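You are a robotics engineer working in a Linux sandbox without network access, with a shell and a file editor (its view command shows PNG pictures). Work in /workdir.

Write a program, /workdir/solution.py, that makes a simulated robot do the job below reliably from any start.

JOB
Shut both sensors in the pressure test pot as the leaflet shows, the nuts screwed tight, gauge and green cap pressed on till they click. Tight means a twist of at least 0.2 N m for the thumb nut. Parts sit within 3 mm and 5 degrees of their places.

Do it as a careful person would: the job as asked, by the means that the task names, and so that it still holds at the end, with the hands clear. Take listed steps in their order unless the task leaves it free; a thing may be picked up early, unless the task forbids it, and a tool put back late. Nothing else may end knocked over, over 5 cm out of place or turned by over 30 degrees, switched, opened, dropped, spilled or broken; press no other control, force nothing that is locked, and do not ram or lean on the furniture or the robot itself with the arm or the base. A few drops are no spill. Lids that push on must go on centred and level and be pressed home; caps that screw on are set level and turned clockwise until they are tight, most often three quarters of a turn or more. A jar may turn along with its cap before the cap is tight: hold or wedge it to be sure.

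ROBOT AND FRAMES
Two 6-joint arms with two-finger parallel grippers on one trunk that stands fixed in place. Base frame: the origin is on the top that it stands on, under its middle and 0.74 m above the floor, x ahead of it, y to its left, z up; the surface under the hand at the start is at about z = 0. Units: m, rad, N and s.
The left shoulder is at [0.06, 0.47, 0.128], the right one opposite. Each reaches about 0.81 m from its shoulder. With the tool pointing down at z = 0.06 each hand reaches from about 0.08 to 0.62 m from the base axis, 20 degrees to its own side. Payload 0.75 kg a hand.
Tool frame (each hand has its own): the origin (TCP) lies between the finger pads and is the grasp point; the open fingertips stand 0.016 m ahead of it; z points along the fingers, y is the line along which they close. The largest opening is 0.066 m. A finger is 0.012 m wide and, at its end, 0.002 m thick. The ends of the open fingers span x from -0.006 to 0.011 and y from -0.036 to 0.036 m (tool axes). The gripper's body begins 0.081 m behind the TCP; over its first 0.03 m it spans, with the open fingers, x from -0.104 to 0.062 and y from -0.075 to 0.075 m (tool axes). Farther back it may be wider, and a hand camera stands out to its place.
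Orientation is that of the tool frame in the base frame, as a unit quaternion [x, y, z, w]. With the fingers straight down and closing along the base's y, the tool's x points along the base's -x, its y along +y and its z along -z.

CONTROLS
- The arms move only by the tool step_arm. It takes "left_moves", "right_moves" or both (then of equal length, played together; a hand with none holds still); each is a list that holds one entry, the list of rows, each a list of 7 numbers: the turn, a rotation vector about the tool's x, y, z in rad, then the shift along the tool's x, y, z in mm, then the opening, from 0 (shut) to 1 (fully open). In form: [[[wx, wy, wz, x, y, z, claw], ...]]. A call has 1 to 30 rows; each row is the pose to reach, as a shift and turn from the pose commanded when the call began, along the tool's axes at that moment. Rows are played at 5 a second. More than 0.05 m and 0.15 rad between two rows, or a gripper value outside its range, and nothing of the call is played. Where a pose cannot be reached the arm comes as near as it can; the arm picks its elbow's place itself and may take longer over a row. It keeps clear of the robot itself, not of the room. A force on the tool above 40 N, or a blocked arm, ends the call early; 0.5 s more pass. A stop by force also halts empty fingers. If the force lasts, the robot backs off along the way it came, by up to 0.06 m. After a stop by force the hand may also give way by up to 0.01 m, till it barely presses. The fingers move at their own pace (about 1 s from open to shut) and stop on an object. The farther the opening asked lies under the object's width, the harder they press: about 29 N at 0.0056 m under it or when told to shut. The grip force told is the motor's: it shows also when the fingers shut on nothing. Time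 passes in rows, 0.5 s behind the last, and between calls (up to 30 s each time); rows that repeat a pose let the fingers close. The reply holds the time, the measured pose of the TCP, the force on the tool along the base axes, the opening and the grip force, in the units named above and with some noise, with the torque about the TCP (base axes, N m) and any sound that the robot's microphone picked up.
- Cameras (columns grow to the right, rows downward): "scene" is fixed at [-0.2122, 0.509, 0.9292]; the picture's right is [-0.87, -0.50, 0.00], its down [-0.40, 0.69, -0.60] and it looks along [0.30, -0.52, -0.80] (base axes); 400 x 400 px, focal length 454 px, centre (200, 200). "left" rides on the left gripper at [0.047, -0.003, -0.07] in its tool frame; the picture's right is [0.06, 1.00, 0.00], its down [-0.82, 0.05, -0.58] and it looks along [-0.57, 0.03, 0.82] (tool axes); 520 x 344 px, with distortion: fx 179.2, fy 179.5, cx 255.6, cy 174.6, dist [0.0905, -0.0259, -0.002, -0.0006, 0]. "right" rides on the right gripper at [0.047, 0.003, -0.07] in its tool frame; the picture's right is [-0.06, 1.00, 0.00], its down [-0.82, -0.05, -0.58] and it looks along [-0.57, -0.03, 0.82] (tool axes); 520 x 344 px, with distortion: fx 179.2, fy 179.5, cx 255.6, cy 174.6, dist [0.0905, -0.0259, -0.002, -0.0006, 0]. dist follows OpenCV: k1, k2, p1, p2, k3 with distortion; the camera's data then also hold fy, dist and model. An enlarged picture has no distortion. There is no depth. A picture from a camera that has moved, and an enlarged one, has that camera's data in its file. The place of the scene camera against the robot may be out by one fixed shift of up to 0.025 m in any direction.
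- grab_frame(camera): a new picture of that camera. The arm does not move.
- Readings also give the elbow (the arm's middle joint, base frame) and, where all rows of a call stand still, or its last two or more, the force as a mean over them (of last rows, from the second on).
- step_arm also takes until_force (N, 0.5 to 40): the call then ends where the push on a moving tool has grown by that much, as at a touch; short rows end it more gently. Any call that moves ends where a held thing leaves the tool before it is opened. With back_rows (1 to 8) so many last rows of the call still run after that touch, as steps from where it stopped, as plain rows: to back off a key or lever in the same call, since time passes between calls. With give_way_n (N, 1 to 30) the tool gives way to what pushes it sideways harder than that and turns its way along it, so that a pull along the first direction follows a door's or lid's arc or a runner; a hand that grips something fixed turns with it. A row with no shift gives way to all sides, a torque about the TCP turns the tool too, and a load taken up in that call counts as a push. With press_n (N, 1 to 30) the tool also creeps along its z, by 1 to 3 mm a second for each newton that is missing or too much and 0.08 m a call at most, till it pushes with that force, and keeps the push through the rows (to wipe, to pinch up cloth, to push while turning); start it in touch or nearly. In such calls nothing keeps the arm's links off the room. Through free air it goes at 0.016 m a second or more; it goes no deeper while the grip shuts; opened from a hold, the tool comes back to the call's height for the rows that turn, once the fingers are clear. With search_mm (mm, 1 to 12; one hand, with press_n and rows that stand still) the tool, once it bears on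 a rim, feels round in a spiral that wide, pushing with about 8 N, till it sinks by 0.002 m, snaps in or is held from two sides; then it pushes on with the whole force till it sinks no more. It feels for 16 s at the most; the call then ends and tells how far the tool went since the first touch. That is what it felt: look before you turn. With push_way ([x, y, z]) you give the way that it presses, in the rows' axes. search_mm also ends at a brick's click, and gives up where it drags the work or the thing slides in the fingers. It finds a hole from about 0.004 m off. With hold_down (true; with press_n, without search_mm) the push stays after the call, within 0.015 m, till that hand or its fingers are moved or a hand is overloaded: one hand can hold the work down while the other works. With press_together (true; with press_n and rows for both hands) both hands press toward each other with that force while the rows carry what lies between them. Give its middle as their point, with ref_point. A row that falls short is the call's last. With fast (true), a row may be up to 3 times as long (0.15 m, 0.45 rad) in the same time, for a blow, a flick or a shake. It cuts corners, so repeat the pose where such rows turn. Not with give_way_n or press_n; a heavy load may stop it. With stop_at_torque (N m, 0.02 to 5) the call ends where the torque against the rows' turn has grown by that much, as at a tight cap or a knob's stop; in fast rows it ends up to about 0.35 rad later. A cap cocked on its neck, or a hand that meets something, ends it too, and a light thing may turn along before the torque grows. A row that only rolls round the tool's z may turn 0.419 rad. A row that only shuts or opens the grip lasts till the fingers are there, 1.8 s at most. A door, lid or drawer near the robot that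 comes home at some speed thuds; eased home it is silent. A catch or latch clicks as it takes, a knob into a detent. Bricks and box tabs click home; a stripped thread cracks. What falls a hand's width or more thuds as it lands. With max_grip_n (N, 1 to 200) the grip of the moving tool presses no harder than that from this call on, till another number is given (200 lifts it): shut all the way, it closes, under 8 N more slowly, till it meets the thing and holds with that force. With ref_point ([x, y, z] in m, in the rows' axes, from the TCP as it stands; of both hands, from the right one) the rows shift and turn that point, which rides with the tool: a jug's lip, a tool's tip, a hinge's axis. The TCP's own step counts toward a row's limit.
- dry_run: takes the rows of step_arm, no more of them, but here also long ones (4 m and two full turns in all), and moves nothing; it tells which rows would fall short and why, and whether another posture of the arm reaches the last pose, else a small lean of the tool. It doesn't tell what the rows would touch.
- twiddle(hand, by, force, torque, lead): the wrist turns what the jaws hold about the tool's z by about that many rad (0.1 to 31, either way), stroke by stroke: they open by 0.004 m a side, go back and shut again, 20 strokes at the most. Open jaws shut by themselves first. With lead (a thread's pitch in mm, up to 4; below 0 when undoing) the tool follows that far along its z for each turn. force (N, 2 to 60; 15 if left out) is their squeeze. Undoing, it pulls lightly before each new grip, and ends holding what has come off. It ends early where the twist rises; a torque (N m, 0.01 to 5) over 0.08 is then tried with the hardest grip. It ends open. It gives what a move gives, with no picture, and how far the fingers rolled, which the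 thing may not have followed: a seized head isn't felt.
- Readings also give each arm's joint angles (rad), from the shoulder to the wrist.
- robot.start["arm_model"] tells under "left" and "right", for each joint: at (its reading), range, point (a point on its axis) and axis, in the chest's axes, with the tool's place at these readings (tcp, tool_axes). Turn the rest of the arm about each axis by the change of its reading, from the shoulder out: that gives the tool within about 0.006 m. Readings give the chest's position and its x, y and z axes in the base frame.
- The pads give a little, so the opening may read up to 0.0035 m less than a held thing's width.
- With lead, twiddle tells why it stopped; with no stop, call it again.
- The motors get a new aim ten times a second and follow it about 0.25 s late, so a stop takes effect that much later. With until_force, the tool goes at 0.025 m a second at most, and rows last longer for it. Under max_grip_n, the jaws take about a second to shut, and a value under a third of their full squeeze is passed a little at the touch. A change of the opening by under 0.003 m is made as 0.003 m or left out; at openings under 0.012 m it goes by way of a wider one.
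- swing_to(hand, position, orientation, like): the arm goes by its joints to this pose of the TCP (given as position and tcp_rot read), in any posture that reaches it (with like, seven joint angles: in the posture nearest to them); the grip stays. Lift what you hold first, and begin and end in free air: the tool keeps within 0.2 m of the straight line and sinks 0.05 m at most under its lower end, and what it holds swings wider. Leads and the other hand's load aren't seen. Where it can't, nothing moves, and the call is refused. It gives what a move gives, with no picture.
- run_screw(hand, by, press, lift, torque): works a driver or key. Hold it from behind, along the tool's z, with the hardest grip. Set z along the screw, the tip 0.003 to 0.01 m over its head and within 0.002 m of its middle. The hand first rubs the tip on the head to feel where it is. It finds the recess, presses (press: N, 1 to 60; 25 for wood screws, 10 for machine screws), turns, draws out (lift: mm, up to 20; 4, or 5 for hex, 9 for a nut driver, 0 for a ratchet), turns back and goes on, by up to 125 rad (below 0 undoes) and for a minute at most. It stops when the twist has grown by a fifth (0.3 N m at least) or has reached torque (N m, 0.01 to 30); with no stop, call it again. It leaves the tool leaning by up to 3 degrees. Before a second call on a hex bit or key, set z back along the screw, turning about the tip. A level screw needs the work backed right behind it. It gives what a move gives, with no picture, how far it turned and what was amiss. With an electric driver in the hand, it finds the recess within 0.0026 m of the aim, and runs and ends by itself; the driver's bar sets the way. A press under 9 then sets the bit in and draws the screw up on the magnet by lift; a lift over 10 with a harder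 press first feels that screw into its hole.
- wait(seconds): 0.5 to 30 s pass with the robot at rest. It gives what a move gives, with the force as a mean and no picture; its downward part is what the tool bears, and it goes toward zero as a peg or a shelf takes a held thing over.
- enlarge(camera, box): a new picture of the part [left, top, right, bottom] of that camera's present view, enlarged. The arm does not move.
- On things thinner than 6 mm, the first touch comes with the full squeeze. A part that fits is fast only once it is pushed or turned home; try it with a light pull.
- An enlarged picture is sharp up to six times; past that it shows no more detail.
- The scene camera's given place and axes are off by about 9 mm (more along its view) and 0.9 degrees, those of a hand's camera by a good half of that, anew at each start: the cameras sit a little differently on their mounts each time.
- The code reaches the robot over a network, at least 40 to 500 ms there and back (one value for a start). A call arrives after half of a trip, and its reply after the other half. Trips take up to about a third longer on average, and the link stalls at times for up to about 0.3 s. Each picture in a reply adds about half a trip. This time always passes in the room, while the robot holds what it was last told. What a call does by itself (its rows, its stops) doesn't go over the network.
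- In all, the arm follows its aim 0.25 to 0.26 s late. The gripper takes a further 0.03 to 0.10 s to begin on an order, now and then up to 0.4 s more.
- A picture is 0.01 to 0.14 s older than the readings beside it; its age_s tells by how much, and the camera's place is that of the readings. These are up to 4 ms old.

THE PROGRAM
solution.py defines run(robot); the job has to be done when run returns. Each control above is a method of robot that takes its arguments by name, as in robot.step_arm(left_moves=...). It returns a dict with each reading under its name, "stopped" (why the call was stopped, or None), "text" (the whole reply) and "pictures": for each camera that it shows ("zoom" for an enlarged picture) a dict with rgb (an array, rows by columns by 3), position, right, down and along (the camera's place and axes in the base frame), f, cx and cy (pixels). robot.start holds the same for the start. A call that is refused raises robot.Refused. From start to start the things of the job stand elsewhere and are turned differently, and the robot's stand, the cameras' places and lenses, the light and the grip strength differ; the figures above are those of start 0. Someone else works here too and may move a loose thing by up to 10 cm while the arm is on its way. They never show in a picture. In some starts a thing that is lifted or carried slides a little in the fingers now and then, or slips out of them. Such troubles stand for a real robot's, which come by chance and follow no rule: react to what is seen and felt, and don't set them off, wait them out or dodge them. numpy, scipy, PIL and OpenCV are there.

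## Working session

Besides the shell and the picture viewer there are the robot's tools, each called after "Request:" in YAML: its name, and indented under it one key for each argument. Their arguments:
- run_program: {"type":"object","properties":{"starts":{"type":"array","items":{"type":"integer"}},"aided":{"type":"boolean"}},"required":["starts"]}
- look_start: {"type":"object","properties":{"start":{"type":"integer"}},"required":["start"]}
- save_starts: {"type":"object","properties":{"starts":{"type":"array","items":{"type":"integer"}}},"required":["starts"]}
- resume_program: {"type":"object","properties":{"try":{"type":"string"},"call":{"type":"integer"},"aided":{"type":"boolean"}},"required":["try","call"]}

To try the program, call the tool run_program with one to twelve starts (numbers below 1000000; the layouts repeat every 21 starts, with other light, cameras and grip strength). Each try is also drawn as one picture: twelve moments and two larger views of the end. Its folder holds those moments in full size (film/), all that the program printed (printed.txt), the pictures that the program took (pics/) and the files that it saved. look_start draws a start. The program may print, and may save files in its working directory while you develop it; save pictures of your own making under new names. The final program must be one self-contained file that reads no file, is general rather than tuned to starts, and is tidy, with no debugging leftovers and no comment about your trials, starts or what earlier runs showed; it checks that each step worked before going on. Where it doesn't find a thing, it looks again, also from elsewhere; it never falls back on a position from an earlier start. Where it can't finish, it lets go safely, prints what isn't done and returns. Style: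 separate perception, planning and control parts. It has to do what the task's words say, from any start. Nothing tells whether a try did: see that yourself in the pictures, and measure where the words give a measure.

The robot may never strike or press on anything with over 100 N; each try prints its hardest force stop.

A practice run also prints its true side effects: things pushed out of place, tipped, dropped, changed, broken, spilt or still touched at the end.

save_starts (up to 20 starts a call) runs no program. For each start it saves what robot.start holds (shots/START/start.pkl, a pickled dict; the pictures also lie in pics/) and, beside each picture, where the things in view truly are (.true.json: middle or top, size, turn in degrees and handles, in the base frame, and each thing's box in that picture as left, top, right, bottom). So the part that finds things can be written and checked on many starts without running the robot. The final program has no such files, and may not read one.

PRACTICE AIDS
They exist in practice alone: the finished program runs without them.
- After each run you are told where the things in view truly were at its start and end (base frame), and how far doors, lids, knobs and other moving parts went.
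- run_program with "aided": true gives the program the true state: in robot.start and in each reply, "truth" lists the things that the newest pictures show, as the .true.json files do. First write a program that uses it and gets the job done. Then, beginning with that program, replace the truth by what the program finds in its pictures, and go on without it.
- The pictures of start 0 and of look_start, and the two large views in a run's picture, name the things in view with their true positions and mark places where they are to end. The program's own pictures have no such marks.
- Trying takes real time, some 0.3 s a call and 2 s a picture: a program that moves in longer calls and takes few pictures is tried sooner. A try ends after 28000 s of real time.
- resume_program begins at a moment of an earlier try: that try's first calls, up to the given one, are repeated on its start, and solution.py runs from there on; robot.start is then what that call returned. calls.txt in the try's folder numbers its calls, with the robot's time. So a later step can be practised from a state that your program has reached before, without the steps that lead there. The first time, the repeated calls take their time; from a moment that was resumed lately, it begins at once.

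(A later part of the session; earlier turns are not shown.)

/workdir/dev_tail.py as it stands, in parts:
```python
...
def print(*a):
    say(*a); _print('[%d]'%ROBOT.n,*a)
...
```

Request:
run_program:
  starts: [68,69,70,71,72,73,74,75,76,77,78,79]

```text
start 68: the program ran to its end; ended at 1404 s after 728 calls; force stops 0; side effects: none; picture: runs/058_start68/film.png
truly, at the start (base frame, m): test pot base middle [0.235, -0.002, 0.065], turned -103.0 degrees; lower seal middle [0.047, 0.129, 0.012], turned -74.0 degrees; sensor cradle middle [0.009, 0.274, 0.01], turned -74.0 degrees; finished sensor middle [0.012, -0.171, 0.038], turned -106.0 degrees; finished sensor middle [0.045, -0.18, 0.038], turned -106.0 degrees; clear barrel middle [0.18, 0.338, 0.045], turned -111.0 degrees; upper seal middle [0.204, 0.187, 0.004], turned -107.0 degrees; pot lid middle [0.227, -0.201, 0.018], turned -87.0 degrees; thumb nut middle [0.339, -0.336, 0.008], turned -120.0 degrees; pressure gauge middle [0.008, -0.248, 0.027], turned -106.0 degrees; safety goggles middle [0.6, 0.54, 0.037], turned -76.0 degrees; box of wood screws middle [0.64, -0.55, 0.026], turned -98.0 degrees; leaflet middle [0.479, 0.118, 0.133], turned -88.0 degrees
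truly, at the end (base frame, m): test pot base middle [0.236, -0.002, 0.065], turned -105.0 degrees; lower seal middle [0.251, -0.006, 0.017], turned -89.0 degrees; sensor cradle middle [0.25, -0.006, 0.036], turned -105.0 degrees; finished sensor middle [0.24, -0.004, 0.067], turned -105.0 degrees; finished sensor middle [0.259, -0.009, 0.067], turned -104.0 degrees; clear barrel middle [0.25, -0.006, 0.065], turned -117.0 degrees; pot lid middle [0.25, -0.006, 0.125], turned -105.0 degrees; thumb nut middle [0.234, 0.054, 0.128], turned 8.0 degrees; thumb nut middle [0.207, -0.05, 0.128], turned -145.0 degrees; thumb nut middle [0.31, -0.022, 0.128], turned 88.0 degrees; pressure gauge middle [0.25, -0.006, 0.153], turned -113.0 degrees; inlet cap middle [0.162, 0.017, 0.031], turned -47.0 degrees; safety goggles middle [0.6, 0.54, 0.037], turned -76.0 degrees; box of wood screws middle [0.64, -0.55, 0.026], turned -98.0 degrees; leaflet middle [0.479, 0.118, 0.133], turned -88.0 degrees
Trouble: the cradle is not where it was
Trouble: the sensor 2 is not in
The pot is shut.

start 69: the program ran to its end; ended at 1647 s after 809 calls; force stops 0; side effects: none; picture: runs/058_start69/film.png
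truly, at the start (base frame, m): test pot base middle [0.181, 0.017, 0.065], turned -93.0 degrees; lower seal middle [0.073, 0.171, 0.012], turned -93.0 degrees; sensor cradle middle [0.089, 0.307, 0.01], turned -122.0 degrees; finished sensor middle [0.042, -0.177, 0.038], turned -120.0 degrees; finished sensor middle [0.071, -0.194, 0.038], turned -120.0 degrees; clear barrel middle [0.225, 0.33, 0.045], turned -112.0 degrees; upper seal middle [0.229, 0.184, 0.004], turned -78.0 degrees; pot lid middle [0.224, -0.211, 0.018], turned -103.0 degrees; thumb nut middle [0.155, -0.332, 0.008], turned -101.0 degrees; thumb nut middle [0.232, -0.369, 0.008], turned -85.0 degrees; thumb nut middle [0.296, -0.346, 0.008], turned -126.0 degrees; pressure gauge middle [0.019, -0.251, 0.027], turned -120.0 degrees; inlet cap middle [0.175, -0.381, 0.007], turned -74.0 degrees; safety goggles middle [0.6, 0.54, 0.037], turned -76.0 degrees; box of wood screws middle [0.64, -0.55, 0.026], turned -98.0 degrees
truly, at the end (base frame, m): test pot base middle [0.197, 0.019, 0.065], turned -92.0 degrees; lower seal middle [0.212, 0.019, 0.017], turned -89.0 degrees; sensor cradle middle [0.212, 0.018, 0.036], turned 88.0 degrees; finished sensor middle [0.202, 0.018, 0.067], turned -92.0 degrees; finished sensor middle [0.222, 0.018, 0.067], turned -92.0 degrees; clear barrel middle [0.212, 0.018, 0.065], turned -119.0 degrees; pot lid middle [0.213, 0.018, 0.125], turned -92.0 degrees; thumb nut middle [0.179, -0.034, 0.128], turned 171.0 degrees; thumb nut middle [0.183, 0.073, 0.128], turned 166.0 degrees; thumb nut middle [0.274, 0.016, 0.128], turned 103.0 degrees; pressure gauge middle [0.213, 0.018, 0.153], turned -113.0 degrees; inlet cap middle [0.121, 0.022, 0.031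], turned 43.0 degrees; safety goggles middle [0.6, 0.54, 0.037], turned -76.0 degrees
The pot is shut.

start 70: the program ran to its end; ended at 1587 s after 781 calls; force stops 0; side effects: none; picture: runs/058_start70/film.png
truly, at the start (base frame, m): test pot base middle [0.208, 0.049, 0.065], turned -81.0 degrees; lower seal middle [0.017, 0.129, 0.012], turned -85.0 degrees; sensor cradle middle [0.105, 0.297, 0.01], turned -89.0 degrees; finished sensor middle [0.031, -0.136, 0.038], turned -104.0 degrees; finished sensor middle [0.064, -0.144, 0.038], turned -104.0 degrees; clear barrel middle [0.302, 0.385, 0.045], turned -68.0 degrees; upper seal middle [0.236, 0.215, 0.004], turned -101.0 degrees; pot lid middle [0.214, -0.151, 0.018], turned -72.0 degrees; thumb nut middle [0.141, -0.312, 0.008], turned -119.0 degrees; thumb nut middle [0.19, -0.322, 0.008], turned -111.0 degrees; thumb nut middle [0.251, -0.319, 0.008], turned -105.0 degrees; pressure gauge middle [0.029, -0.213, 0.027], turned -104.0 degrees; leaflet middle [0.521, 0.067, 0.133], turned -71.0 degrees; sensor holder middle [0.04, -0.169, 0.008], turned -104.0 degrees; seal rest middle [0.017, 0.129, 0.005], turned -85.0 degrees; box of wood screws middle [0.64, -0.5, 0.026], turned -98.0 degrees
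truly, at the end (base frame, m): test pot base middle [0.209, 0.049, 0.065], turned -81.0 degrees; lower seal middle [0.224, 0.052, 0.017], turned -91.0 degrees; sensor cradle middle [0.223, 0.051, 0.036], turned -81.0 degrees; finished sensor middle [0.214, 0.05, 0.067], turned -81.0 degrees; finished sensor middle [0.233, 0.053, 0.067], turned -81.0 degrees; clear barrel middle [0.223, 0.052, 0.065], turned -73.0 degrees; upper seal middle [0.224, 0.052, 0.109], turned -101.0 degrees; pot lid middle [0.224, 0.052, 0.125], turned 39.0 degrees; thumb nut middle [0.185, 0.1, 0.128], turned -36.0 degrees; thumb nut middle [0.201, -0.006, 0.128], turned -166.0 degrees; thumb nut middle [0.285, 0.061, 0.128], turned 162.0 degrees; pressure gauge middle [0.224, 0.052, 0.153], turned -82.0 degrees; inlet cap middle [0.134, 0.037, 0.031], turned 23.0 degrees; leaflet middle [0.521, 0.067, 0.133], turned -71.0 degrees; sensor holder middle [0.04, -0.17, 0.008], turned -104.0 degrees; seal rest middle [0.019, 0.132, 0.005], turned -86.0 degrees
Trouble: the lower seal is not where it was
Trouble: the nut 3 is not where it was
The pot is shut.

start 71: the program ran to its end; ended at 1526 s after 806 calls; force stops 0; side effects: none; picture: runs/058_start71/film.png
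truly, at the start (base frame, m): test pot base middle [0.173, 0.003, 0.065], turned 104.0 degrees; lower seal middle [0.266, -0.205, 0.012], turned 79.0 degrees; sensor cradle middle [0.246, -0.338, 0.01], turned 102.0 degrees; finished sensor middle [0.295, 0.179, 0.038], turned 75.0 degrees; finished sensor middle [0.262, 0.188, 0.038], turned 75.0 degrees; clear barrel middle [0.11, -0.324, 0.045], turned 128.0 degrees; upper seal middle [0.075, -0.161, 0.004], turned 91.0 degrees; pot lid middle [0.004, 0.19, 0.018], turned 93.0 degrees; thumb nut middle [0.188, 0.235, 0.008], turned 127.0 degrees; thumb nut middle [0.152, 0.303, 0.008], turned 70.0 degrees; thumb nut middle [-0.08, 0.313, 0.008], turned 113.0 degrees; pressure gauge middle [0.298, 0.257, 0.027], turned 75.0 degrees; inlet cap middle [0.27, 0.325, 0.007], turned 96.0 degrees; sensor holder middle [0.286, 0.212, 0.008], turned 75.0 degrees; seal rest middle [0.266, -0.205, 0.005], turned 79.0 degrees
truly, at the end (base frame, m): test pot base middle [0.173, 0.003, 0.065], turned 99.0 degrees; lower seal middle [0.158, 0.0, 0.017], turned 84.0 degrees; sensor cradle middle [0.158, 0.001, 0.036], turned 99.0 degrees; finished sensor middle [0.167, 0.002, 0.067], turned 99.0 degrees; finished sensor middle [0.148, 0.0, 0.067], turned 100.0 degrees; clear barrel middle [0.158, 0.001, 0.065], turned 42.0 degrees; pot lid middle [0.158, 0.001, 0.125], turned 99.0 degrees; thumb nut middle [0.197, -0.047, 0.128], turned 121.0 degrees; thumb nut middle [0.097, -0.01, 0.128], turned -48.0 degrees; thumb nut middle [0.18, 0.059, 0.128], turned 23.0 degrees; pressure gauge middle [0.158, 0.001, 0.153], turned 68.0 degrees; inlet cap middle [0.248, 0.015, 0.031], turned 75.0 degrees; sensor holder middle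 [0.286, 0.212, 0.008], turned 75.0 degrees; seal rest middle [0.266, -0.206, 0.005], turned 79.0 degrees
Trouble: the lid is not in
The pot is shut.

start 72: the program ran to its end; ended at 1210 s after 659 calls; force stops 0; side effects: none; picture: runs/058_start72/film.png
truly, at the start (base frame, m): test pot base middle [0.198, -0.059, 0.065], turned -95.0 degrees; lower seal middle [0.06, 0.139, 0.012], turned -68.0 degrees; sensor cradle middle [0.079, 0.275, 0.01], turned -88.0 degrees; finished sensor middle [0.018, -0.166, 0.038], turned -110.0 degrees; finished sensor middle [0.05, -0.178, 0.038], turned -110.0 degrees; clear barrel middle [0.186, 0.294, 0.045], turned -91.0 degrees; upper seal middle [0.233, 0.101, 0.004], turned -96.0 degrees; pot lid middle [0.222, -0.266, 0.018], turned -83.0 degrees; thumb nut middle [0.197, -0.418, 0.008], turned -78.0 degrees; thumb nut middle [0.2, -0.375, 0.008], turned -90.0 degrees; thumb nut middle [0.374, -0.371, 0.008], turned -64.0 degrees; pressure gauge middle [0.007, -0.243, 0.027], turned -110.0 degrees; inlet cap middle [0.07, -0.319, 0.007], turned -76.0 degrees; safety goggles middle [0.6, 0.49, 0.037], turned -76.0 degrees; sensor holder middle [0.023, -0.2, 0.008], turned -110.0 degrees
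truly, at the end (base frame, m): test pot base middle [0.193, -0.063, 0.065], turned -96.0 degrees; lower seal middle [0.209, -0.065, 0.017], turned -88.0 degrees; sensor cradle middle [0.208, -0.065, 0.036], turned -96.0 degrees; finished sensor middle [0.198, -0.064, 0.067], turned -96.0 degrees; finished sensor middle [0.217, -0.067, 0.067], turned -95.0 degrees; clear barrel middle [0.208, -0.065, 0.065], turned -101.0 degrees; pot lid middle [0.208, -0.065, 0.125], turned -96.0 degrees; thumb nut middle [0.172, -0.115, 0.128], turned -131.0 degrees; thumb nut middle [0.27, -0.071, 0.128], turned 127.0 degrees; thumb nut middle [0.183, -0.008, 0.128], turned -148.0 degrees; pressure gauge middle [0.208, -0.065, 0.153], turned -109.0 degrees; inlet cap middle [0.117, -0.056, 0.031], turned 33.0 degrees; safety goggles middle [0.6, 0.49, 0.037], turned -76.0 degrees; sensor holder middle [0.023, -0.2, 0.008], turned -110.0 degrees
The pot is shut.

start 73: the program ran to its end; ended at 1470 s after 672 calls; force stops 0; side effects: none; picture: runs/058_start73/film.png
truly, at the start (base frame, m): test pot base middle [0.204, 0.023, 0.065], turned -95.0 degrees; lower seal middle [0.032, 0.192, 0.012], turned -68.0 degrees; sensor cradle middle [0.002, 0.319, 0.01], turned -123.0 degrees; finished sensor middle [0.0, -0.141, 0.038], turned -92.0 degrees; finished sensor middle [0.034, -0.142, 0.038], turned -92.0 degrees; clear barrel middle [0.287, 0.325, 0.045], turned -86.0 degrees; upper seal middle [0.228, 0.187, 0.004], turned -80.0 degrees; pot lid middle [0.251, -0.199, 0.018], turned -97.0 degrees; thumb nut middle [0.215, -0.376, 0.008], turned -90.0 degrees; thumb nut middle [0.126, -0.34, 0.008], turned -81.0 degrees; thumb nut middle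 [0.377, -0.214, 0.008], turned -120.0 degrees; pressure gauge middle [0.014, -0.217, 0.027], turned -92.0 degrees; inlet cap middle [0.108, -0.253, 0.007], turned -70.0 degrees; safety goggles middle [0.6, 0.54, 0.037], turned -76.0 degrees; box of wood screws middle [0.64, -0.55, 0.026], turned -98.0 degrees
truly, at the end (base frame, m): test pot base middle [0.204, 0.025, 0.065], turned -96.0 degrees; lower seal middle [0.218, 0.023, 0.017], turned -75.0 degrees; sensor cradle middle [0.219, 0.023, 0.036], turned -96.0 degrees; finished sensor middle [0.209, 0.025, 0.067], turned -96.0 degrees; finished sensor middle [0.229, 0.022, 0.067], turned -97.0 degrees; clear barrel middle [0.219, 0.024, 0.065], turned -97.0 degrees; pot lid middle [0.219, 0.023, 0.125], turned -96.0 degrees; thumb nut middle [0.281, 0.016, 0.128], turned 65.0 degrees; thumb nut middle [0.194, 0.08, 0.128], turned 153.0 degrees; thumb nut middle [0.182, -0.027, 0.128], turned 139.0 degrees; pressure gauge middle [0.219, 0.023, 0.153], turned -72.0 degrees; inlet cap middle [0.129, 0.033, 0.031], turned -84.0 degrees; safety goggles middle [0.6, 0.54, 0.037], turned -76.0 degrees; box of wood screws middle [0.64, -0.55, 0.026], turned -98.0 degrees
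The pot is shut.

start 74: the program ran to its end; ended at 1466 s after 751 calls; force stops 0; side effects: none; picture: runs/058_start74/film.png
truly, at the start (base frame, m): test pot base middle [0.167, -0.001, 0.065], turned -94.0 degrees; lower seal middle [0.065, 0.175, 0.012], turned -86.0 degrees; sensor cradle middle [0.08, 0.334, 0.01], turned -79.0 degrees; finished sensor middle [0.091, -0.149, 0.038], turned -119.0 degrees; finished sensor middle [0.12, -0.165, 0.038], turned -119.0 degrees; clear barrel middle [0.213, 0.304, 0.045], turned -93.0 degrees; upper seal middle [0.246, 0.172, 0.004], turned -84.0 degrees; pot lid middle [0.296, -0.209, 0.018], turned -91.0 degrees; thumb nut middle [0.126, -0.303, 0.008], turned -126.0 degrees; thumb nut middle [0.186, -0.352, 0.008], turned -84.0 degrees; thumb nut middle [0.127, -0.369, 0.008], turned -88.0 degrees; pressure gauge middle [0.069, -0.224, 0.027], turned -119.0 degrees; safety goggles middle [0.6, 0.54, 0.037], turned -76.0 degrees; sensor holder middle [0.091, -0.183, 0.008], turned -119.0 degrees
truly, at the end (base frame, m): test pot base middle [0.19, -0.004, 0.065], turned -92.0 degrees; lower seal middle [0.205, -0.004, 0.017], turned -109.0 degrees; sensor cradle middle [0.205, -0.004, 0.036], turned 88.0 degrees; finished sensor middle [0.194, -0.004, 0.067], turned -92.0 degrees; finished sensor middle [0.214, -0.005, 0.067], turned -92.0 degrees; clear barrel middle [0.205, -0.004, 0.065], turned -113.0 degrees; pot lid middle [0.205, -0.004, 0.125], turned -92.0 degrees; thumb nut middle [0.267, -0.006, 0.128], turned -128.0 degrees; thumb nut middle [0.176, 0.051, 0.128], turned 94.0 degrees; thumb nut middle [0.172, -0.057, 0.128], turned 162.0 degrees; pressure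 gauge middle [0.205, -0.004, 0.153], turned -105.0 degrees; inlet cap middle [0.114, -0.001, 0.031], turned -95.0 degrees; safety goggles middle [0.6, 0.54, 0.037], turned -76.0 degrees; sensor holder middle [0.092, -0.184, 0.008], turned -118.0 degrees
The pot is shut.

start 75: the program ran to its end; ended at 1383 s after 753 calls; force stops 0; side effects: none; picture: runs/058_start75/film.png
truly, at the start (base frame, m): test pot base middle [0.169, -0.006, 0.065], turned 84.0 degrees; lower seal middle [0.27, -0.204, 0.012], turned 95.0 degrees; sensor cradle middle [0.23, -0.368, 0.01], turned 98.0 degrees; finished sensor middle [0.284, 0.172, 0.038], turned 101.0 degrees; finished sensor middle [0.251, 0.165, 0.038], turned 101.0 degrees; clear barrel middle [0.089, -0.306, 0.045], turned 68.0 degrees; upper seal middle [0.063, -0.183, 0.004], turned 100.0 degrees; pot lid middle [0.099, 0.208, 0.018], turned 103.0 degrees; thumb nut middle [0.129, 0.369, 0.008], turned 74.0 degrees; thumb nut middle [0.082, 0.338, 0.008], turned 100.0 degrees; thumb nut middle [-0.029, 0.258, 0.008], turned 109.0 degrees; pressure gauge middle [0.252, 0.243, 0.027], turned 101.0 degrees; inlet cap middle [0.246, 0.345, 0.007], turned 80.0 degrees; sensor holder middle [0.261, 0.198, 0.008], turned 101.0 degrees; seal rest middle [0.27, -0.204, 0.005], turned 95.0 degrees
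truly, at the end (base frame, m): test pot base middle [0.169, -0.007, 0.065], turned 80.0 degrees; lower seal middle [0.154, -0.004, 0.017], turned 100.0 degrees; sensor cradle middle [0.154, -0.004, 0.036], turned 80.0 degrees; finished sensor middle [0.163, -0.006, 0.067], turned 79.0 degrees; finished sensor middle [0.144, -0.002, 0.067], turned 81.0 degrees; clear barrel middle [0.153, -0.005, 0.065], turned 111.0 degrees; pot lid middle [0.154, -0.005, 0.125], turned 80.0 degrees; thumb nut middle [0.193, 0.043, 0.128], turned 147.0 degrees; thumb nut middle [0.176, -0.063, 0.128], turned 172.0 degrees; thumb nut middle [0.093, 0.006, 0.128], turned 37.0 degrees; pressure gauge middle [0.154, -0.005, 0.153], turned 102.0 degrees; inlet cap middle [0.244, -0.02, 0.031], turned 93.0 degrees; sensor holder middle [0.261, 0.198, 0.008], turned 102.0 degrees; seal rest middle [0.271, -0.204, 0.005], turned 97.0 degrees
Trouble: the cradle is not where it was
Trouble: the sensor 1 is not in
The pot is shut.

start 76: the program ran to its end; ended at 1732 s after 864 calls; force stops 0; side effects: none; picture: runs/058_start76/film.png
truly, at the start (base frame, m): test pot base middle [0.177, -0.053, 0.065], turned -82.0 degrees; lower seal middle [0.037, 0.129, 0.012], turned -89.0 degrees; sensor cradle middle [0.078, 0.309, 0.01], turned -88.0 degrees; finished sensor middle [0.025, -0.229, 0.038], turned -100.0 degrees; finished sensor middle [0.058, -0.235, 0.038], turned -100.0 degrees; clear barrel middle [0.191, 0.32, 0.045], turned -78.0 degrees; upper seal middle [0.244, 0.117, 0.004], turned -81.0 degrees; pot lid middle [0.288, -0.243, 0.018], turned -79.0 degrees; thumb nut middle [0.128, -0.305, 0.008], turned -111.0 degrees; thumb nut middle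 [0.311, -0.384, 0.008], turned -74.0 degrees; thumb nut middle [0.168, -0.396, 0.008], turned -81.0 degrees; pressure gauge middle [0.028, -0.307, 0.027], turned -100.0 degrees; safety goggles middle [0.6, 0.49, 0.037], turned -76.0 degrees; leaflet middle [0.517, -0.157, 0.133], turned -95.0 degrees; sensor holder middle [0.036, -0.261, 0.008], turned -100.0 degrees; box of wood screws middle [0.64, -0.6, 0.026], turned -98.0 degrees
truly, at the end (base frame, m): test pot base middle [0.177, -0.055, 0.065], turned -79.0 degrees; lower seal middle [0.192, -0.052, 0.017], turned -87.0 degrees; sensor cradle middle [0.191, -0.052, 0.036], turned -80.0 degrees; finished sensor middle [0.182, -0.053, 0.067], turned -80.0 degrees; finished sensor middle [0.201, -0.049, 0.067], turned -80.0 degrees; clear barrel middle [0.192, -0.051, 0.065], turned -77.0 degrees; pot lid middle [0.191, -0.051, 0.125], turned -80.0 degrees; thumb nut middle [0.151, -0.005, 0.128], turned 142.0 degrees; thumb nut middle [0.252, -0.041, 0.128], turned -133.0 degrees; thumb nut middle [0.171, -0.11, 0.128], turned -136.0 degrees; pressure gauge middle [0.191, -0.051, 0.153], turned 84.0 degrees; inlet cap middle [0.102, -0.069, 0.031], turned 50.0 degrees; safety goggles middle [0.6, 0.49, 0.037], turned -76.0 degrees; leaflet middle [0.517, -0.157, 0.133], turned -95.0 degrees; sensor holder middle [0.036, -0.263, 0.008], turned -100.0 degrees
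Trouble: the cradle has to be gripped anew
Trouble: the left hand meets something
Trouble: something has slipped from the left hand
Trouble: something has slipped from the right hand
The pot is shut.

start 77: the program ran to its end; ended at 1573 s after 734 calls; force stops 0; side effects: none; picture: runs/058_start77/film.png
truly, at the start (base frame, m): test pot base middle [0.203, -0.002, 0.065], turned -94.0 degrees; lower seal middle [0.014, 0.133, 0.012], turned -94.0 degrees; sensor cradle middle [0.05, 0.26, 0.01], turned -110.0 degrees; finished sensor middle [0.056, -0.186, 0.038], turned -88.0 degrees; finished sensor middle [0.09, -0.185, 0.038], turned -88.0 degrees; clear barrel middle [0.289, 0.316, 0.045], turned -78.0 degrees; upper seal middle [0.196, 0.167, 0.004], turned -111.0 degrees; pot lid middle [0.282, -0.214, 0.018], turned -87.0 degrees; thumb nut middle [0.171, -0.239, 0.008], turned -59.0 degrees; thumb nut middle [0.109, -0.335, 0.008], turned -115.0 degrees; thumb nut middle [0.24, -0.377, 0.008], turned -111.0 degrees; pressure gauge middle [0.076, -0.262, 0.027], turned -88.0 degrees; inlet cap middle [0.193, -0.38, 0.007], turned -101.0 degrees; safety goggles middle [0.6, 0.54, 0.037], turned -76.0 degrees; sensor holder middle [0.074, -0.216, 0.008], turned -88.0 degrees; leaflet middle [0.509, 0.118, 0.133], turned -100.0 degrees
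truly, at the end (base frame, m): test pot base middle [0.203, -0.003, 0.065], turned -96.0 degrees; lower seal middle [0.217, -0.004, 0.017], turned -55.0 degrees; sensor cradle middle [0.218, -0.005, 0.036], turned -95.0 degrees; finished sensor middle [0.209, -0.003, 0.067], turned -95.0 degrees; finished sensor middle [0.227, -0.006, 0.067], turned -95.0 degrees; clear barrel middle [0.218, -0.005, 0.065], turned -118.0 degrees; pot lid middle [0.218, -0.004, 0.125], turned -96.0 degrees; thumb nut middle [0.182, -0.055, 0.128], turned -141.0 degrees; thumb nut middle [0.192, 0.052, 0.128], turned 41.0 degrees; thumb nut middle [0.279, -0.01, 0.128], turned 144.0 degrees; pressure gauge middle [0.218, -0.004, 0.153], turned -36.0 degrees; inlet cap middle [0.127, 0.004, 0.031], turned -4.0 degrees; safety goggles middle [0.6, 0.54, 0.037], turned -76.0 degrees; sensor holder middle [0.074, -0.217, 0.008], turned -88.0 degrees; leaflet middle [0.509, 0.118, 0.133], turned -100.0 degrees
The pot is shut.

start 78: the program ran to its end; ended at 1428 s after 748 calls; force stops 0; side effects: none; picture: runs/058_start78/film.png
truly, at the start (base frame, m): test pot base middle [0.161, 0.018, 0.065], turned -93.0 degrees; lower seal middle [0.059, 0.204, 0.012], turned -81.0 degrees; sensor cradle middle [0.043, 0.329, 0.01], turned -68.0 degrees; finished sensor middle [0.077, -0.162, 0.038], turned -58.0 degrees; finished sensor middle [0.106, -0.145, 0.038], turned -58.0 degrees; clear barrel middle [0.213, 0.346, 0.045], turned -81.0 degrees; upper seal middle [0.252, 0.181, 0.004], turned -104.0 degrees; pot lid middle [0.296, -0.19, 0.018], turned -92.0 degrees; thumb nut middle [0.024, -0.308, 0.008], turned -82.0 degrees; thumb nut middle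 [0.124, -0.322, 0.008], turned -60.0 degrees; thumb nut middle [0.237, -0.362, 0.008], turned -60.0 degrees; pressure gauge middle [0.131, -0.218, 0.027], turned -58.0 degrees; inlet cap middle [0.068, -0.322, 0.007], turned -92.0 degrees; leaflet middle [0.523, -0.014, 0.133], turned -101.0 degrees; sensor holder middle [0.107, -0.179, 0.008], turned -58.0 degrees; seal rest middle [0.059, 0.204, 0.005], turned -81.0 degrees
truly, at the end (base frame, m): test pot base middle [0.183, 0.019, 0.065], turned -91.0 degrees; lower seal middle [0.198, 0.019, 0.017], turned -79.0 degrees; sensor cradle middle [0.198, 0.019, 0.036], turned -92.0 degrees; finished sensor middle [0.189, 0.019, 0.067], turned -92.0 degrees; finished sensor middle [0.209, 0.018, 0.067], turned -92.0 degrees; clear barrel middle [0.198, 0.02, 0.065], turned -80.0 degrees; upper seal middle [0.198, 0.019, 0.109], turned -121.0 degrees; pot lid middle [0.199, 0.019, 0.125], turned -91.0 degrees; thumb nut middle [0.26, 0.017, 0.128], turned -52.0 degrees; thumb nut middle [0.166, -0.034, 0.128], turned -20.0 degrees; thumb nut middle [0.169, 0.074, 0.128], turned 138.0 degrees; pressure gauge middle [0.199, 0.019, 0.153], turned -49.0 degrees; inlet cap middle [0.107, 0.021, 0.031], turned -26.0 degrees; leaflet middle [0.523, -0.014, 0.133], turned -101.0 degrees; sensor holder middle [0.107, -0.179, 0.008], turned -58.0 degrees; seal rest middle [0.059, 0.203, 0.005], turned -82.0 degrees
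The pot is shut.

start 79: the program ran to its end; ended at 1430 s after 728 calls; force stops 0; side effects: none; picture: runs/058_start79/film.png
truly, at the start (base frame, m): test pot base middle [0.156, 0.019, 0.065], turned 94.0 degrees; lower seal middle [0.218, -0.182, 0.012], turned 98.0 degrees; sensor cradle middle [0.192, -0.338, 0.01], turned 102.0 degrees; finished sensor middle [0.278, 0.19, 0.038], turned 92.0 degrees; finished sensor middle [0.244, 0.189, 0.038], turned 92.0 degrees; clear barrel middle [0.054, -0.309, 0.045], turned 91.0 degrees; upper seal middle [0.047, -0.161, 0.004], turned 65.0 degrees; pot lid middle [0.069, 0.21, 0.018], turned 93.0 degrees; thumb nut middle [0.161, 0.33, 0.008], turned 118.0 degrees; thumb nut middle [0.103, 0.327, 0.008], turned 102.0 degrees; thumb nut middle [0.013, 0.327, 0.008], turned 89.0 degrees; pressure gauge middle [0.258, 0.266, 0.027], turned 92.0 degrees; inlet cap middle [0.332, 0.324, 0.007], turned 109.0 degrees; sensor holder middle [0.26, 0.22, 0.008], turned 92.0 degrees; seal rest middle [0.218, -0.182, 0.005], turned 98.0 degrees
truly, at the end (base frame, m): test pot base middle [0.155, 0.024, 0.065], turned 91.0 degrees; lower seal middle [0.14, 0.024, 0.017], turned 104.0 degrees; sensor cradle middle [0.14, 0.024, 0.036], turned -88.0 degrees; finished sensor middle [0.15, 0.025, 0.067], turned 92.0 degrees; finished sensor middle [0.13, 0.023, 0.067], turned 92.0 degrees; clear barrel middle [0.14, 0.023, 0.065], turned 134.0 degrees; pot lid middle [0.14, 0.024, 0.125], turned 91.0 degrees; thumb nut middle [0.078, 0.022, 0.128], turned 15.0 degrees; thumb nut middle [0.172, -0.03, 0.128], turned -166.0 degrees; thumb nut middle [0.17, 0.078, 0.128], turned -25.0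 degrees; pressure gauge middle [0.14, 0.024, 0.153], turned 90.0 degrees; inlet cap middle [0.231, 0.025, 0.031], turned 68.0 degrees; sensor holder middle [0.259, 0.221, 0.008], turned 93.0 degrees; seal rest middle [0.218, -0.182, 0.005], turned 98.0 degrees
The pot is shut.
```

```bash
cd /workdir && ls runs/058_start68 runs/058_start68/film && ls runs/058_start68/pics | tail -8 && cat runs/058_start76/printed.txt && cat m.sh mont.py | head -60
```

```text
runs/058_start68:
calls.txt
film
film.png
pics
printed.txt
solution.py

runs/058_start68/film:
00_0s.png
01_48s.png
02_88s.png
03_135s.png
04_207s.png
05_296s.png
06_487s.png
07_678s.png
08_881s.png
09_1032s.png
10_1213s.png
11_1404s.png
771_zoom.json
771_zoom.png
772_zoom.json
772_zoom.png
779_zoom.json
779_zoom.png
780_zoom.json
780_zoom.png
Trouble: the cradle has to be gripped anew
Trouble: the left hand meets something
Trouble: something has slipped from the left hand
Trouble: something has slipped from the right hand
The pot is shut.
#!/bin/bash
# m.sh run cols n1 n2 ... : montage of fit pictures (f) or raw (prefix r)
python3 - "$@" <<'PY'
import sys,cv2,glob,numpy as np
sys.path.insert(0,'/workdir')
if any(a[0]=='r' for a in sys.argv[3:]):
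    from lab import replay
    R={n:r.get('file') for n,k,kw,r in replay(sys.argv[1])}
run=glob.glob('/workdir/runs/%s*'%sys.argv[1])[0]; cols=int(sys.argv[2]); ims=[]
for a in sys.argv[3:]:
    f=R[int(a[1:])] if a[0]=='r' else '%s/fit_%03d.jpg'%(run,int(a))
    im=cv2.imread(f); im=np.zeros((347,520,3),np.uint8) if im is None else im; im=cv2.resize(im,(520,347)) if im.shape[:2]!=(347,520) else im
    im=(255*(im/255.)**0.75).astype(np.uint8); cv2.putText(im,a,(3,14),0,0.5,(0,255,255),1); ims.append(im)
while len(ims)%cols: ims.append(ims[0]*0)
cv2.imwrite('/workdir/v/a.png',np.vstack([np.hstack(ims[i:i+cols]) for i in range(0,len(ims),cols)]))
PY
import sys
from PIL import Image, ImageDraw
def mont(files,out,cols=3,scale=1,label=True):
    ims=[Image.open(f).convert('RGB') if isinstance(f,str) else Image.fromarray(f) for f in files]
    w=max(i.width for i in ims);h=max(i.height for i in ims)
    w=int(w*scale);h=int(h*scale)
    rows=(len(ims)+cols-1)//cols
    M=Image.new('RGB',(w*cols,h*rows))
    for k,i in enumerate(ims):
        i=i.resize((int(i.width*scale),int(i.height*scale)),Image.LANCZOS)
        if label:
            ImageDraw.Draw(i).text((3,3),files[k][-34:] if isinstance(files[k],str) else str(k),fill=(255,255,0))
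        M.paste(i,((k%cols)*w,(k//cols)*h))
    M.save(out)
if __name__=='__main__':
    mont(sys.argv[4:],sys.argv[1],int(sys.argv[2]),float(sys.argv[3]))
```

View /workdir/runs/058_start76/film.png

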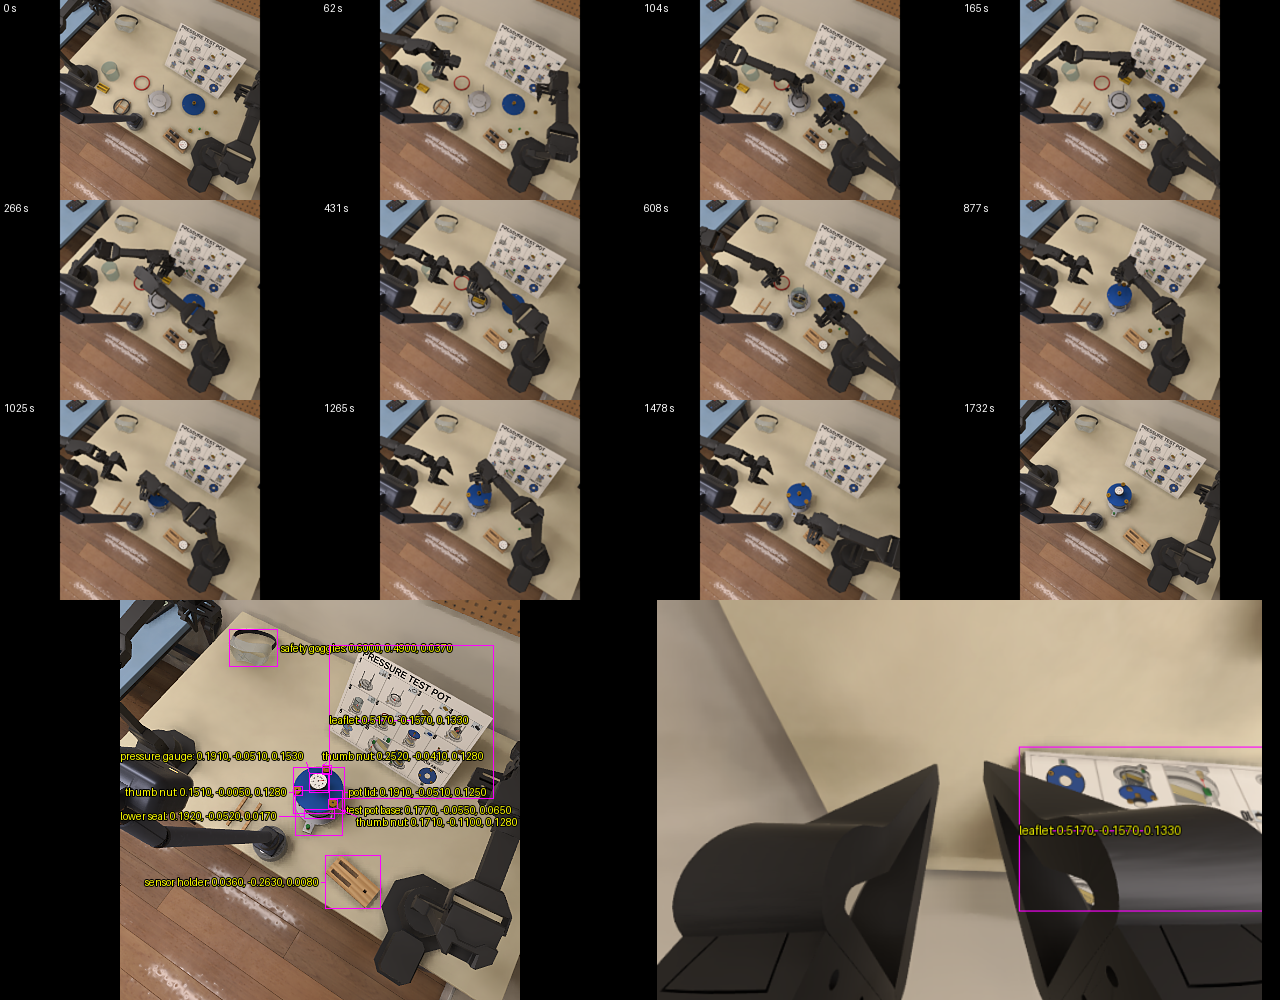

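```bash
cd /workdir && head -c 1500 runs/058_start76/calls.txt; echo; echo ...; grep -n -i "snap\|click\|thud\|left the tool\|crack" runs/058_start76/calls.txt | cut -c1-260 | head -20; cat calls.py
```

```text
1 0.8 s swing_to
2 0.9 s enlarge
3 2.4 s swing_to
4 2.5 s enlarge
5 7.6 s step_arm
6 7.7 s enlarge
7 14.6 s step_arm
8 14.7 s enlarge
9 22.0 s step_arm
10 22.1 s enlarge
11 26.6 s step_arm
12 26.7 s enlarge
13 32.1 s step_arm
14 32.2 s enlarge
15 38.8 s step_arm
16 38.9 s enlarge
17 46.7 s step_arm
18 46.9 s enlarge
19 51.1 s step_arm
20 51.2 s enlarge
21 53.4 s enlarge
22 61.9 s step_arm
23 62.0 s enlarge
24 69.4 s step_arm
25 73.4 s step_arm
26 74.8 s step_arm
27 74.9 s enlarge
28 77.0 s step_arm
29 79.1 s step_arm
30 79.2 s enlarge
31 81.0 s step_arm
32 83.0 s step_arm
33 85.0 s step_arm
34 86.2 s step_arm
35 88.3 s step_arm
36 88.4 s enlarge
37 94.9 s step_arm
38 95.0 s enlarge
39 95.4 s enlarge
40 99.3 s step_arm
41 103.6 s step_arm
42 105.6 s step_arm
43 107.6 s step_arm
44 107.7 s enlarge
45 108.1 s enlarge
46 110.3 s step_arm
47 112.3 s step_arm
48 114.2 s step_arm
49 116.0 s step_arm
50 117.0 s step_arm
51 119.1 s step_arm
52 119.2 s enlarge
53 119.5 s enlarge
54 123.5 s step_arm
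55 130.2 s step_arm
56 131.0 s step_arm
57 131.1 s enlarge
58 133.2 s step_arm
59 135.3 s step_arm
60 135.4 s enlarge
61 137.3 s step_arm
62 139.4 s step_arm
63 141.4 s step_arm
64 142.6 s step_arm
65 144.7 s step_arm
66 144.8 s enlarge
67 148.9 s step_arm
68 155.3 s step_arm
69 155.4 s enlarge
70 157.6 s step_arm
71 159.7 s step_arm
72 161.5 s step_arm
73 162.8 s step_arm
74 164.9 s step_arm
75 165.0 s enlarge
76 165.3 s enlarge
77 166.6 s step_arm
78 167.6 s step_arm
79 171.8 s step_arm
80
...
import pickle,sys,numpy as np
np.set_printoptions(precision=3,suppress=True,linewidth=200)
run,hand,a,b=sys.argv[1],sys.argv[2],int(sys.argv[3]),int(sys.argv[4])
L=pickle.load(open('runs/%s/log.pkl'%run,'rb'))
for n,k,kw,r in L:
    if a<=n<=b:
        o={x:y for x,y in kw.items() if 'moves' not in x}
        mv=[x for x in kw if 'moves' in x]
        if hand+'_position' in r:
            print(n,k,mv and (mv[0],len(kw[mv[0]][0])),o,'p',np.round(np.array(r[hand+'_position'])*1e3,1),'q',np.array(r[hand+'_joint angles'])[[0,1,3,4,5,6]],'F',r[hand+'_contact_force'],'T',r[hand+'_ft_torque'],'w',r[hand+'_gripper_width'],(r.get('stopped') or '')[:60])
            if len(sys.argv)>5 and mv: print(np.array(kw[mv[0]][0])); print(r['text'][:int(sys.argv[5])])
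        else: print(n,k,o)
```

```bash
cd /workdir && python3 - <<'EOF'
import glob, cv2, numpy as np, json
ims=[]
for s in range(68,80):
    fs=sorted(glob.glob('runs/058_start%d/pics/*_zoom.png'%s))
    for f in fs[-2:]:
        im=cv2.imread(f); h,w=im.shape[:2]; k=min(320/w,300/h); im=cv2.resize(im,(int(w*k),int(h*k)),interpolation=cv2.INTER_AREA)
        c=np.zeros((300,320,3),np.uint8); c[:im.shape[0],:im.shape[1]]=im
        c=(255*(c/255.)**0.75).astype(np.uint8)
        cv2.putText(c,'%d %s'%(s,f[-12:-9]),(3,14),0,0.5,(0,255,255),1); ims.append(c)
cv2.imwrite('v/a.png',np.vstack([np.hstack(ims[i:i+6]) for i in range(0,24,6)]))
EOF
grep -v "step_arm$\|enlarge$" runs/058_start76/calls.txt | head -60
```

```text
1 0.8 s swing_to
3 2.4 s swing_to
233 496.1 s swing_to
234 497.0 s swing_to
632 1267.6 s swing_to
633 1268.5 s swing_to
662 1327.2 s swing_to
663 1328.0 s swing_to
686 1371.7 s swing_to
687 1372.5 s swing_to
698 1390.1 s swing_to
699 1390.9 s swing_to
710 1409.5 s swing_to
711 1410.3 s swing_to
725 1434.2 s swing_to
726 1435.1 s swing_to
743 1470.6 s swing_to
744 1471.4 s swing_to
```

View /workdir/v/a.png

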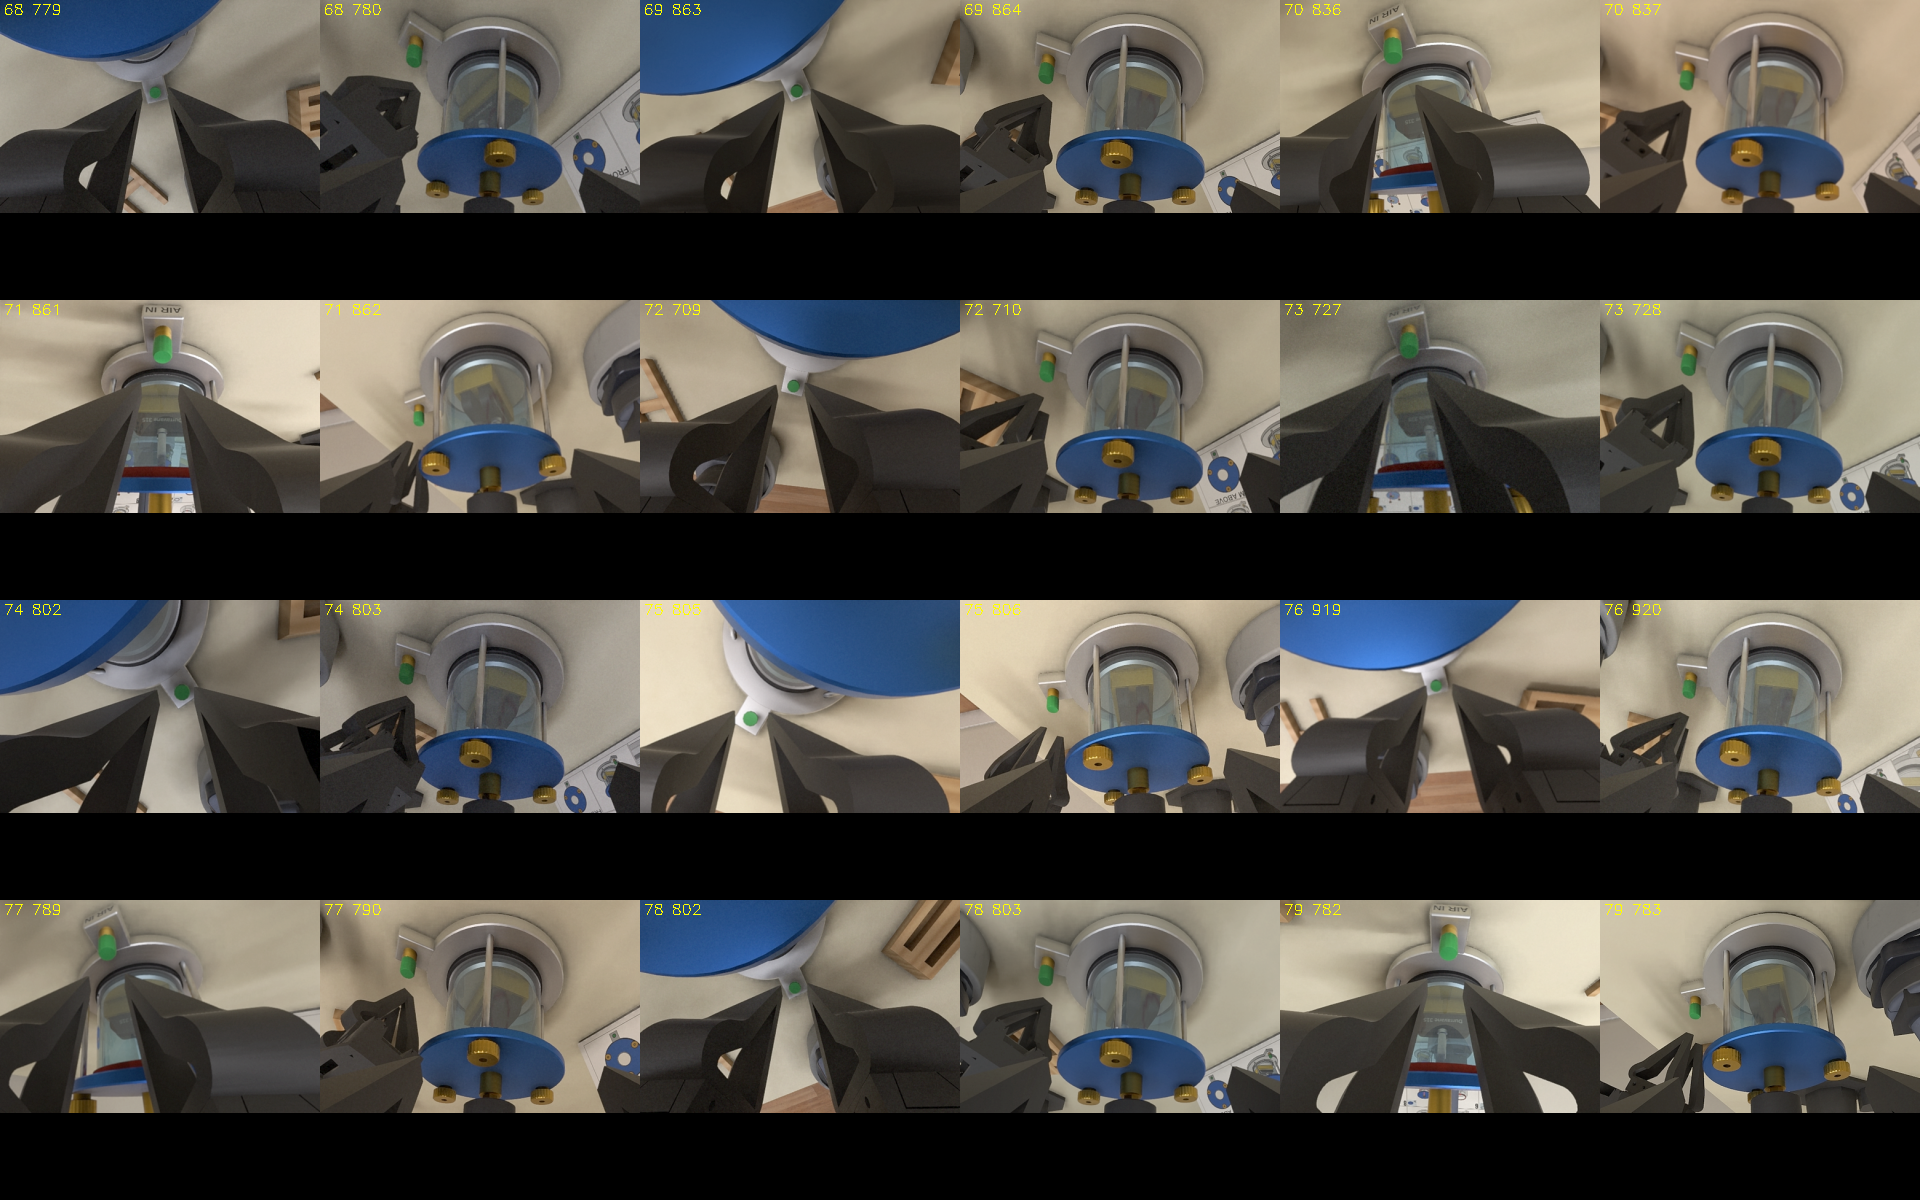

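```bash
cd /workdir && cat > pm.py <<'EOF'
"""pm.py RUN cols a b [step]: montage of the zoom pictures numbered a..b"""
import glob, sys, cv2, numpy as np, os
run, cols, a, b = sys.argv[1], *map(int, sys.argv[2:5])
step = int(sys.argv[5]) if len(sys.argv) > 5 else 1
fs = [f for f in sorted(glob.glob('runs/%s/pics/*_zoom.png' % run)) if a <= int(os.path.basename(f)[:3]) <= b][::step]
ims = []
for f in fs:
    im = cv2.resize(cv2.imread(f), (390, 260), interpolation=cv2.INTER_AREA)
    im = (255 * (im / 255.) ** 0.75).astype(np.uint8)
    cv2.putText(im, os.path.basename(f)[:3], (3, 14), 0, 0.5, (0, 255, 255), 1); ims.append(im)
while len(ims) % cols: ims.append(ims[0] * 0)
cv2.imwrite('v/a.png', np.vstack([np.hstack(ims[i:i + cols]) for i in range(0, len(ims), cols)]))
print(len(fs))
EOF
ls runs/058_start76/pics | grep png | tr '\n' ' ' | cut -c1-3000 | sed 's/_zoom.png//g'; echo; grep enlarge runs/058_start76/calls.txt | awk '{printf "%s:%s ", $1, $2}' | cut -c1-1500; cat runs/058_start76/pics/920_zoom.json
```

```text
000_left.png 000_right.png 000_scene.png 002 004 007 010 013 015 018 021 024 026 027 031 037 040 048 051 052 058 059 068 069 075 078 086 090 097 098 102 105 108 111 114 119 122 131 135 138 141 144 150 153 160 162 163 167 168 171 172 175 176 181 184 189 192 193 198 199 206 207 211 212 215 216 221 224 230 232 233 237 238 247 248 252 253 258 262 269 278 281 283 285 290 293 299 301 302 307 308 312 313 316 317 322 326 335 337 338 345 346 349 350 353 354 359 362 368 370 371 375 376 380 381 384 385 390 393 398 400 401 402 407 408 409 412 413 414 418 419 424 425 432 443 450 457 470 483 488 491 498 500 501 502 505 506 507 511 512 513 516 517 523 524 530 538 546 556 565 572 578 581 586 588 589 590 594 595 596 601 602 603 606 607 612 613 619 628 636 643 651 659 665 666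 671 678 683 691 695 696 707 713 721 726 727 733 738 746 750 751 758 762 763 771 775 776 786 791 794 799 809 811 813 815 819 822 828 833 840 841 846 849 857 860 861 865 866 871 872 879_zoom

2:0.9 4:2.5 6:7.7 8:14.7 10:22.1 12:26.7 14:32.2 16:38.9 18:46.9 20:51.2 21:53.4 23:62.0 27:74.9 30:79.2 36:88.4 38:95.0 39:95.4 44:107.7 45:108.1 52:119.2 53:119.5 57:131.1 60:135.4 66:144.8 69:155.4 75:165.0 76:165.3 80:171.9 82:180.1 85:189.5 87:193.4 90:198.6 94:223.0 97:227.3 105:241.9 108:252.7 111:262.1 113:266.1 116:271.1 121:299.4 124:303.3 130:312.3 132:318.8 133:320.0 136:327.0 137:327.3 140:332.2 141:332.5 144:336.0 145:336.3 149:346.4 152:350.6 157:357.8 159:364.3 160:364.7 165:375.4 166:375.7 172:386.6 173:386.9 177:393.9 178:394.2 181:398.2 182:398.6 186:408.0 189:412.2 195:421.2 197:427.7 198:428.1 201:434.7 202:435.1 211:452.7 212:453.1 215:456.7 216:457.2 221:475.9 224:480.0 231:491.1 240:504.6 242:511.8 244:518.8 246:525.4 250:544.5 253:548.5 259:557.8 261:565.9 262:566.3 266:575.6 267:576.0 271:582.2 272:582.6 275:586.0 276:586.5 281:603.7 284:607.8 293:623.4 295:629.5 296:629.9 302:640.6 303:641.1 306:645.9 307:646.6 310:650.1 311:650.5 316:666.1 319:670.0 324:676.9 326:683.0 327:683.3 331:689.4 332:689.7 336:696.9 337:697.2 340:700.6 341:701.0 345:712.2 348:716.4 353:723.5 355:731.1 356:731.3 357:731.6 362:740.2 363:740.5 364:740.8 367:745.7 368:746.0 369:746.2 372:749.9 373:750.2 378:765.8 379:767.2 386:781.5 396:802.0 403:815.8 410:829.8 422:853.4 434:876.7 439:891.7 442:895.8 449:907.1 451:915.1 452:915.5 453:915.8 456:920.5 457:920.9 458:921.2 461:926.1 462:926.5 463:926.8 466:930.5 467:930.9 473:949.0 474:949.4 480:960.6 487:974.0 495:989.2 505:1009
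{"position": [0.1235, 0.1899, 0.2376], "right": [0.9452, 0.3157, -0.0833], "down": [0.1553, -0.2102, 0.9653], "along": [0.2872, -0.9253, -0.2477], "f": 437.8, "cx": 284.8, "cy": 350.8, "age_s": 0.121}
```

```bash
cd /workdir && python3 pm.py 058_start76 5 97 302 4
```

```text
16
```

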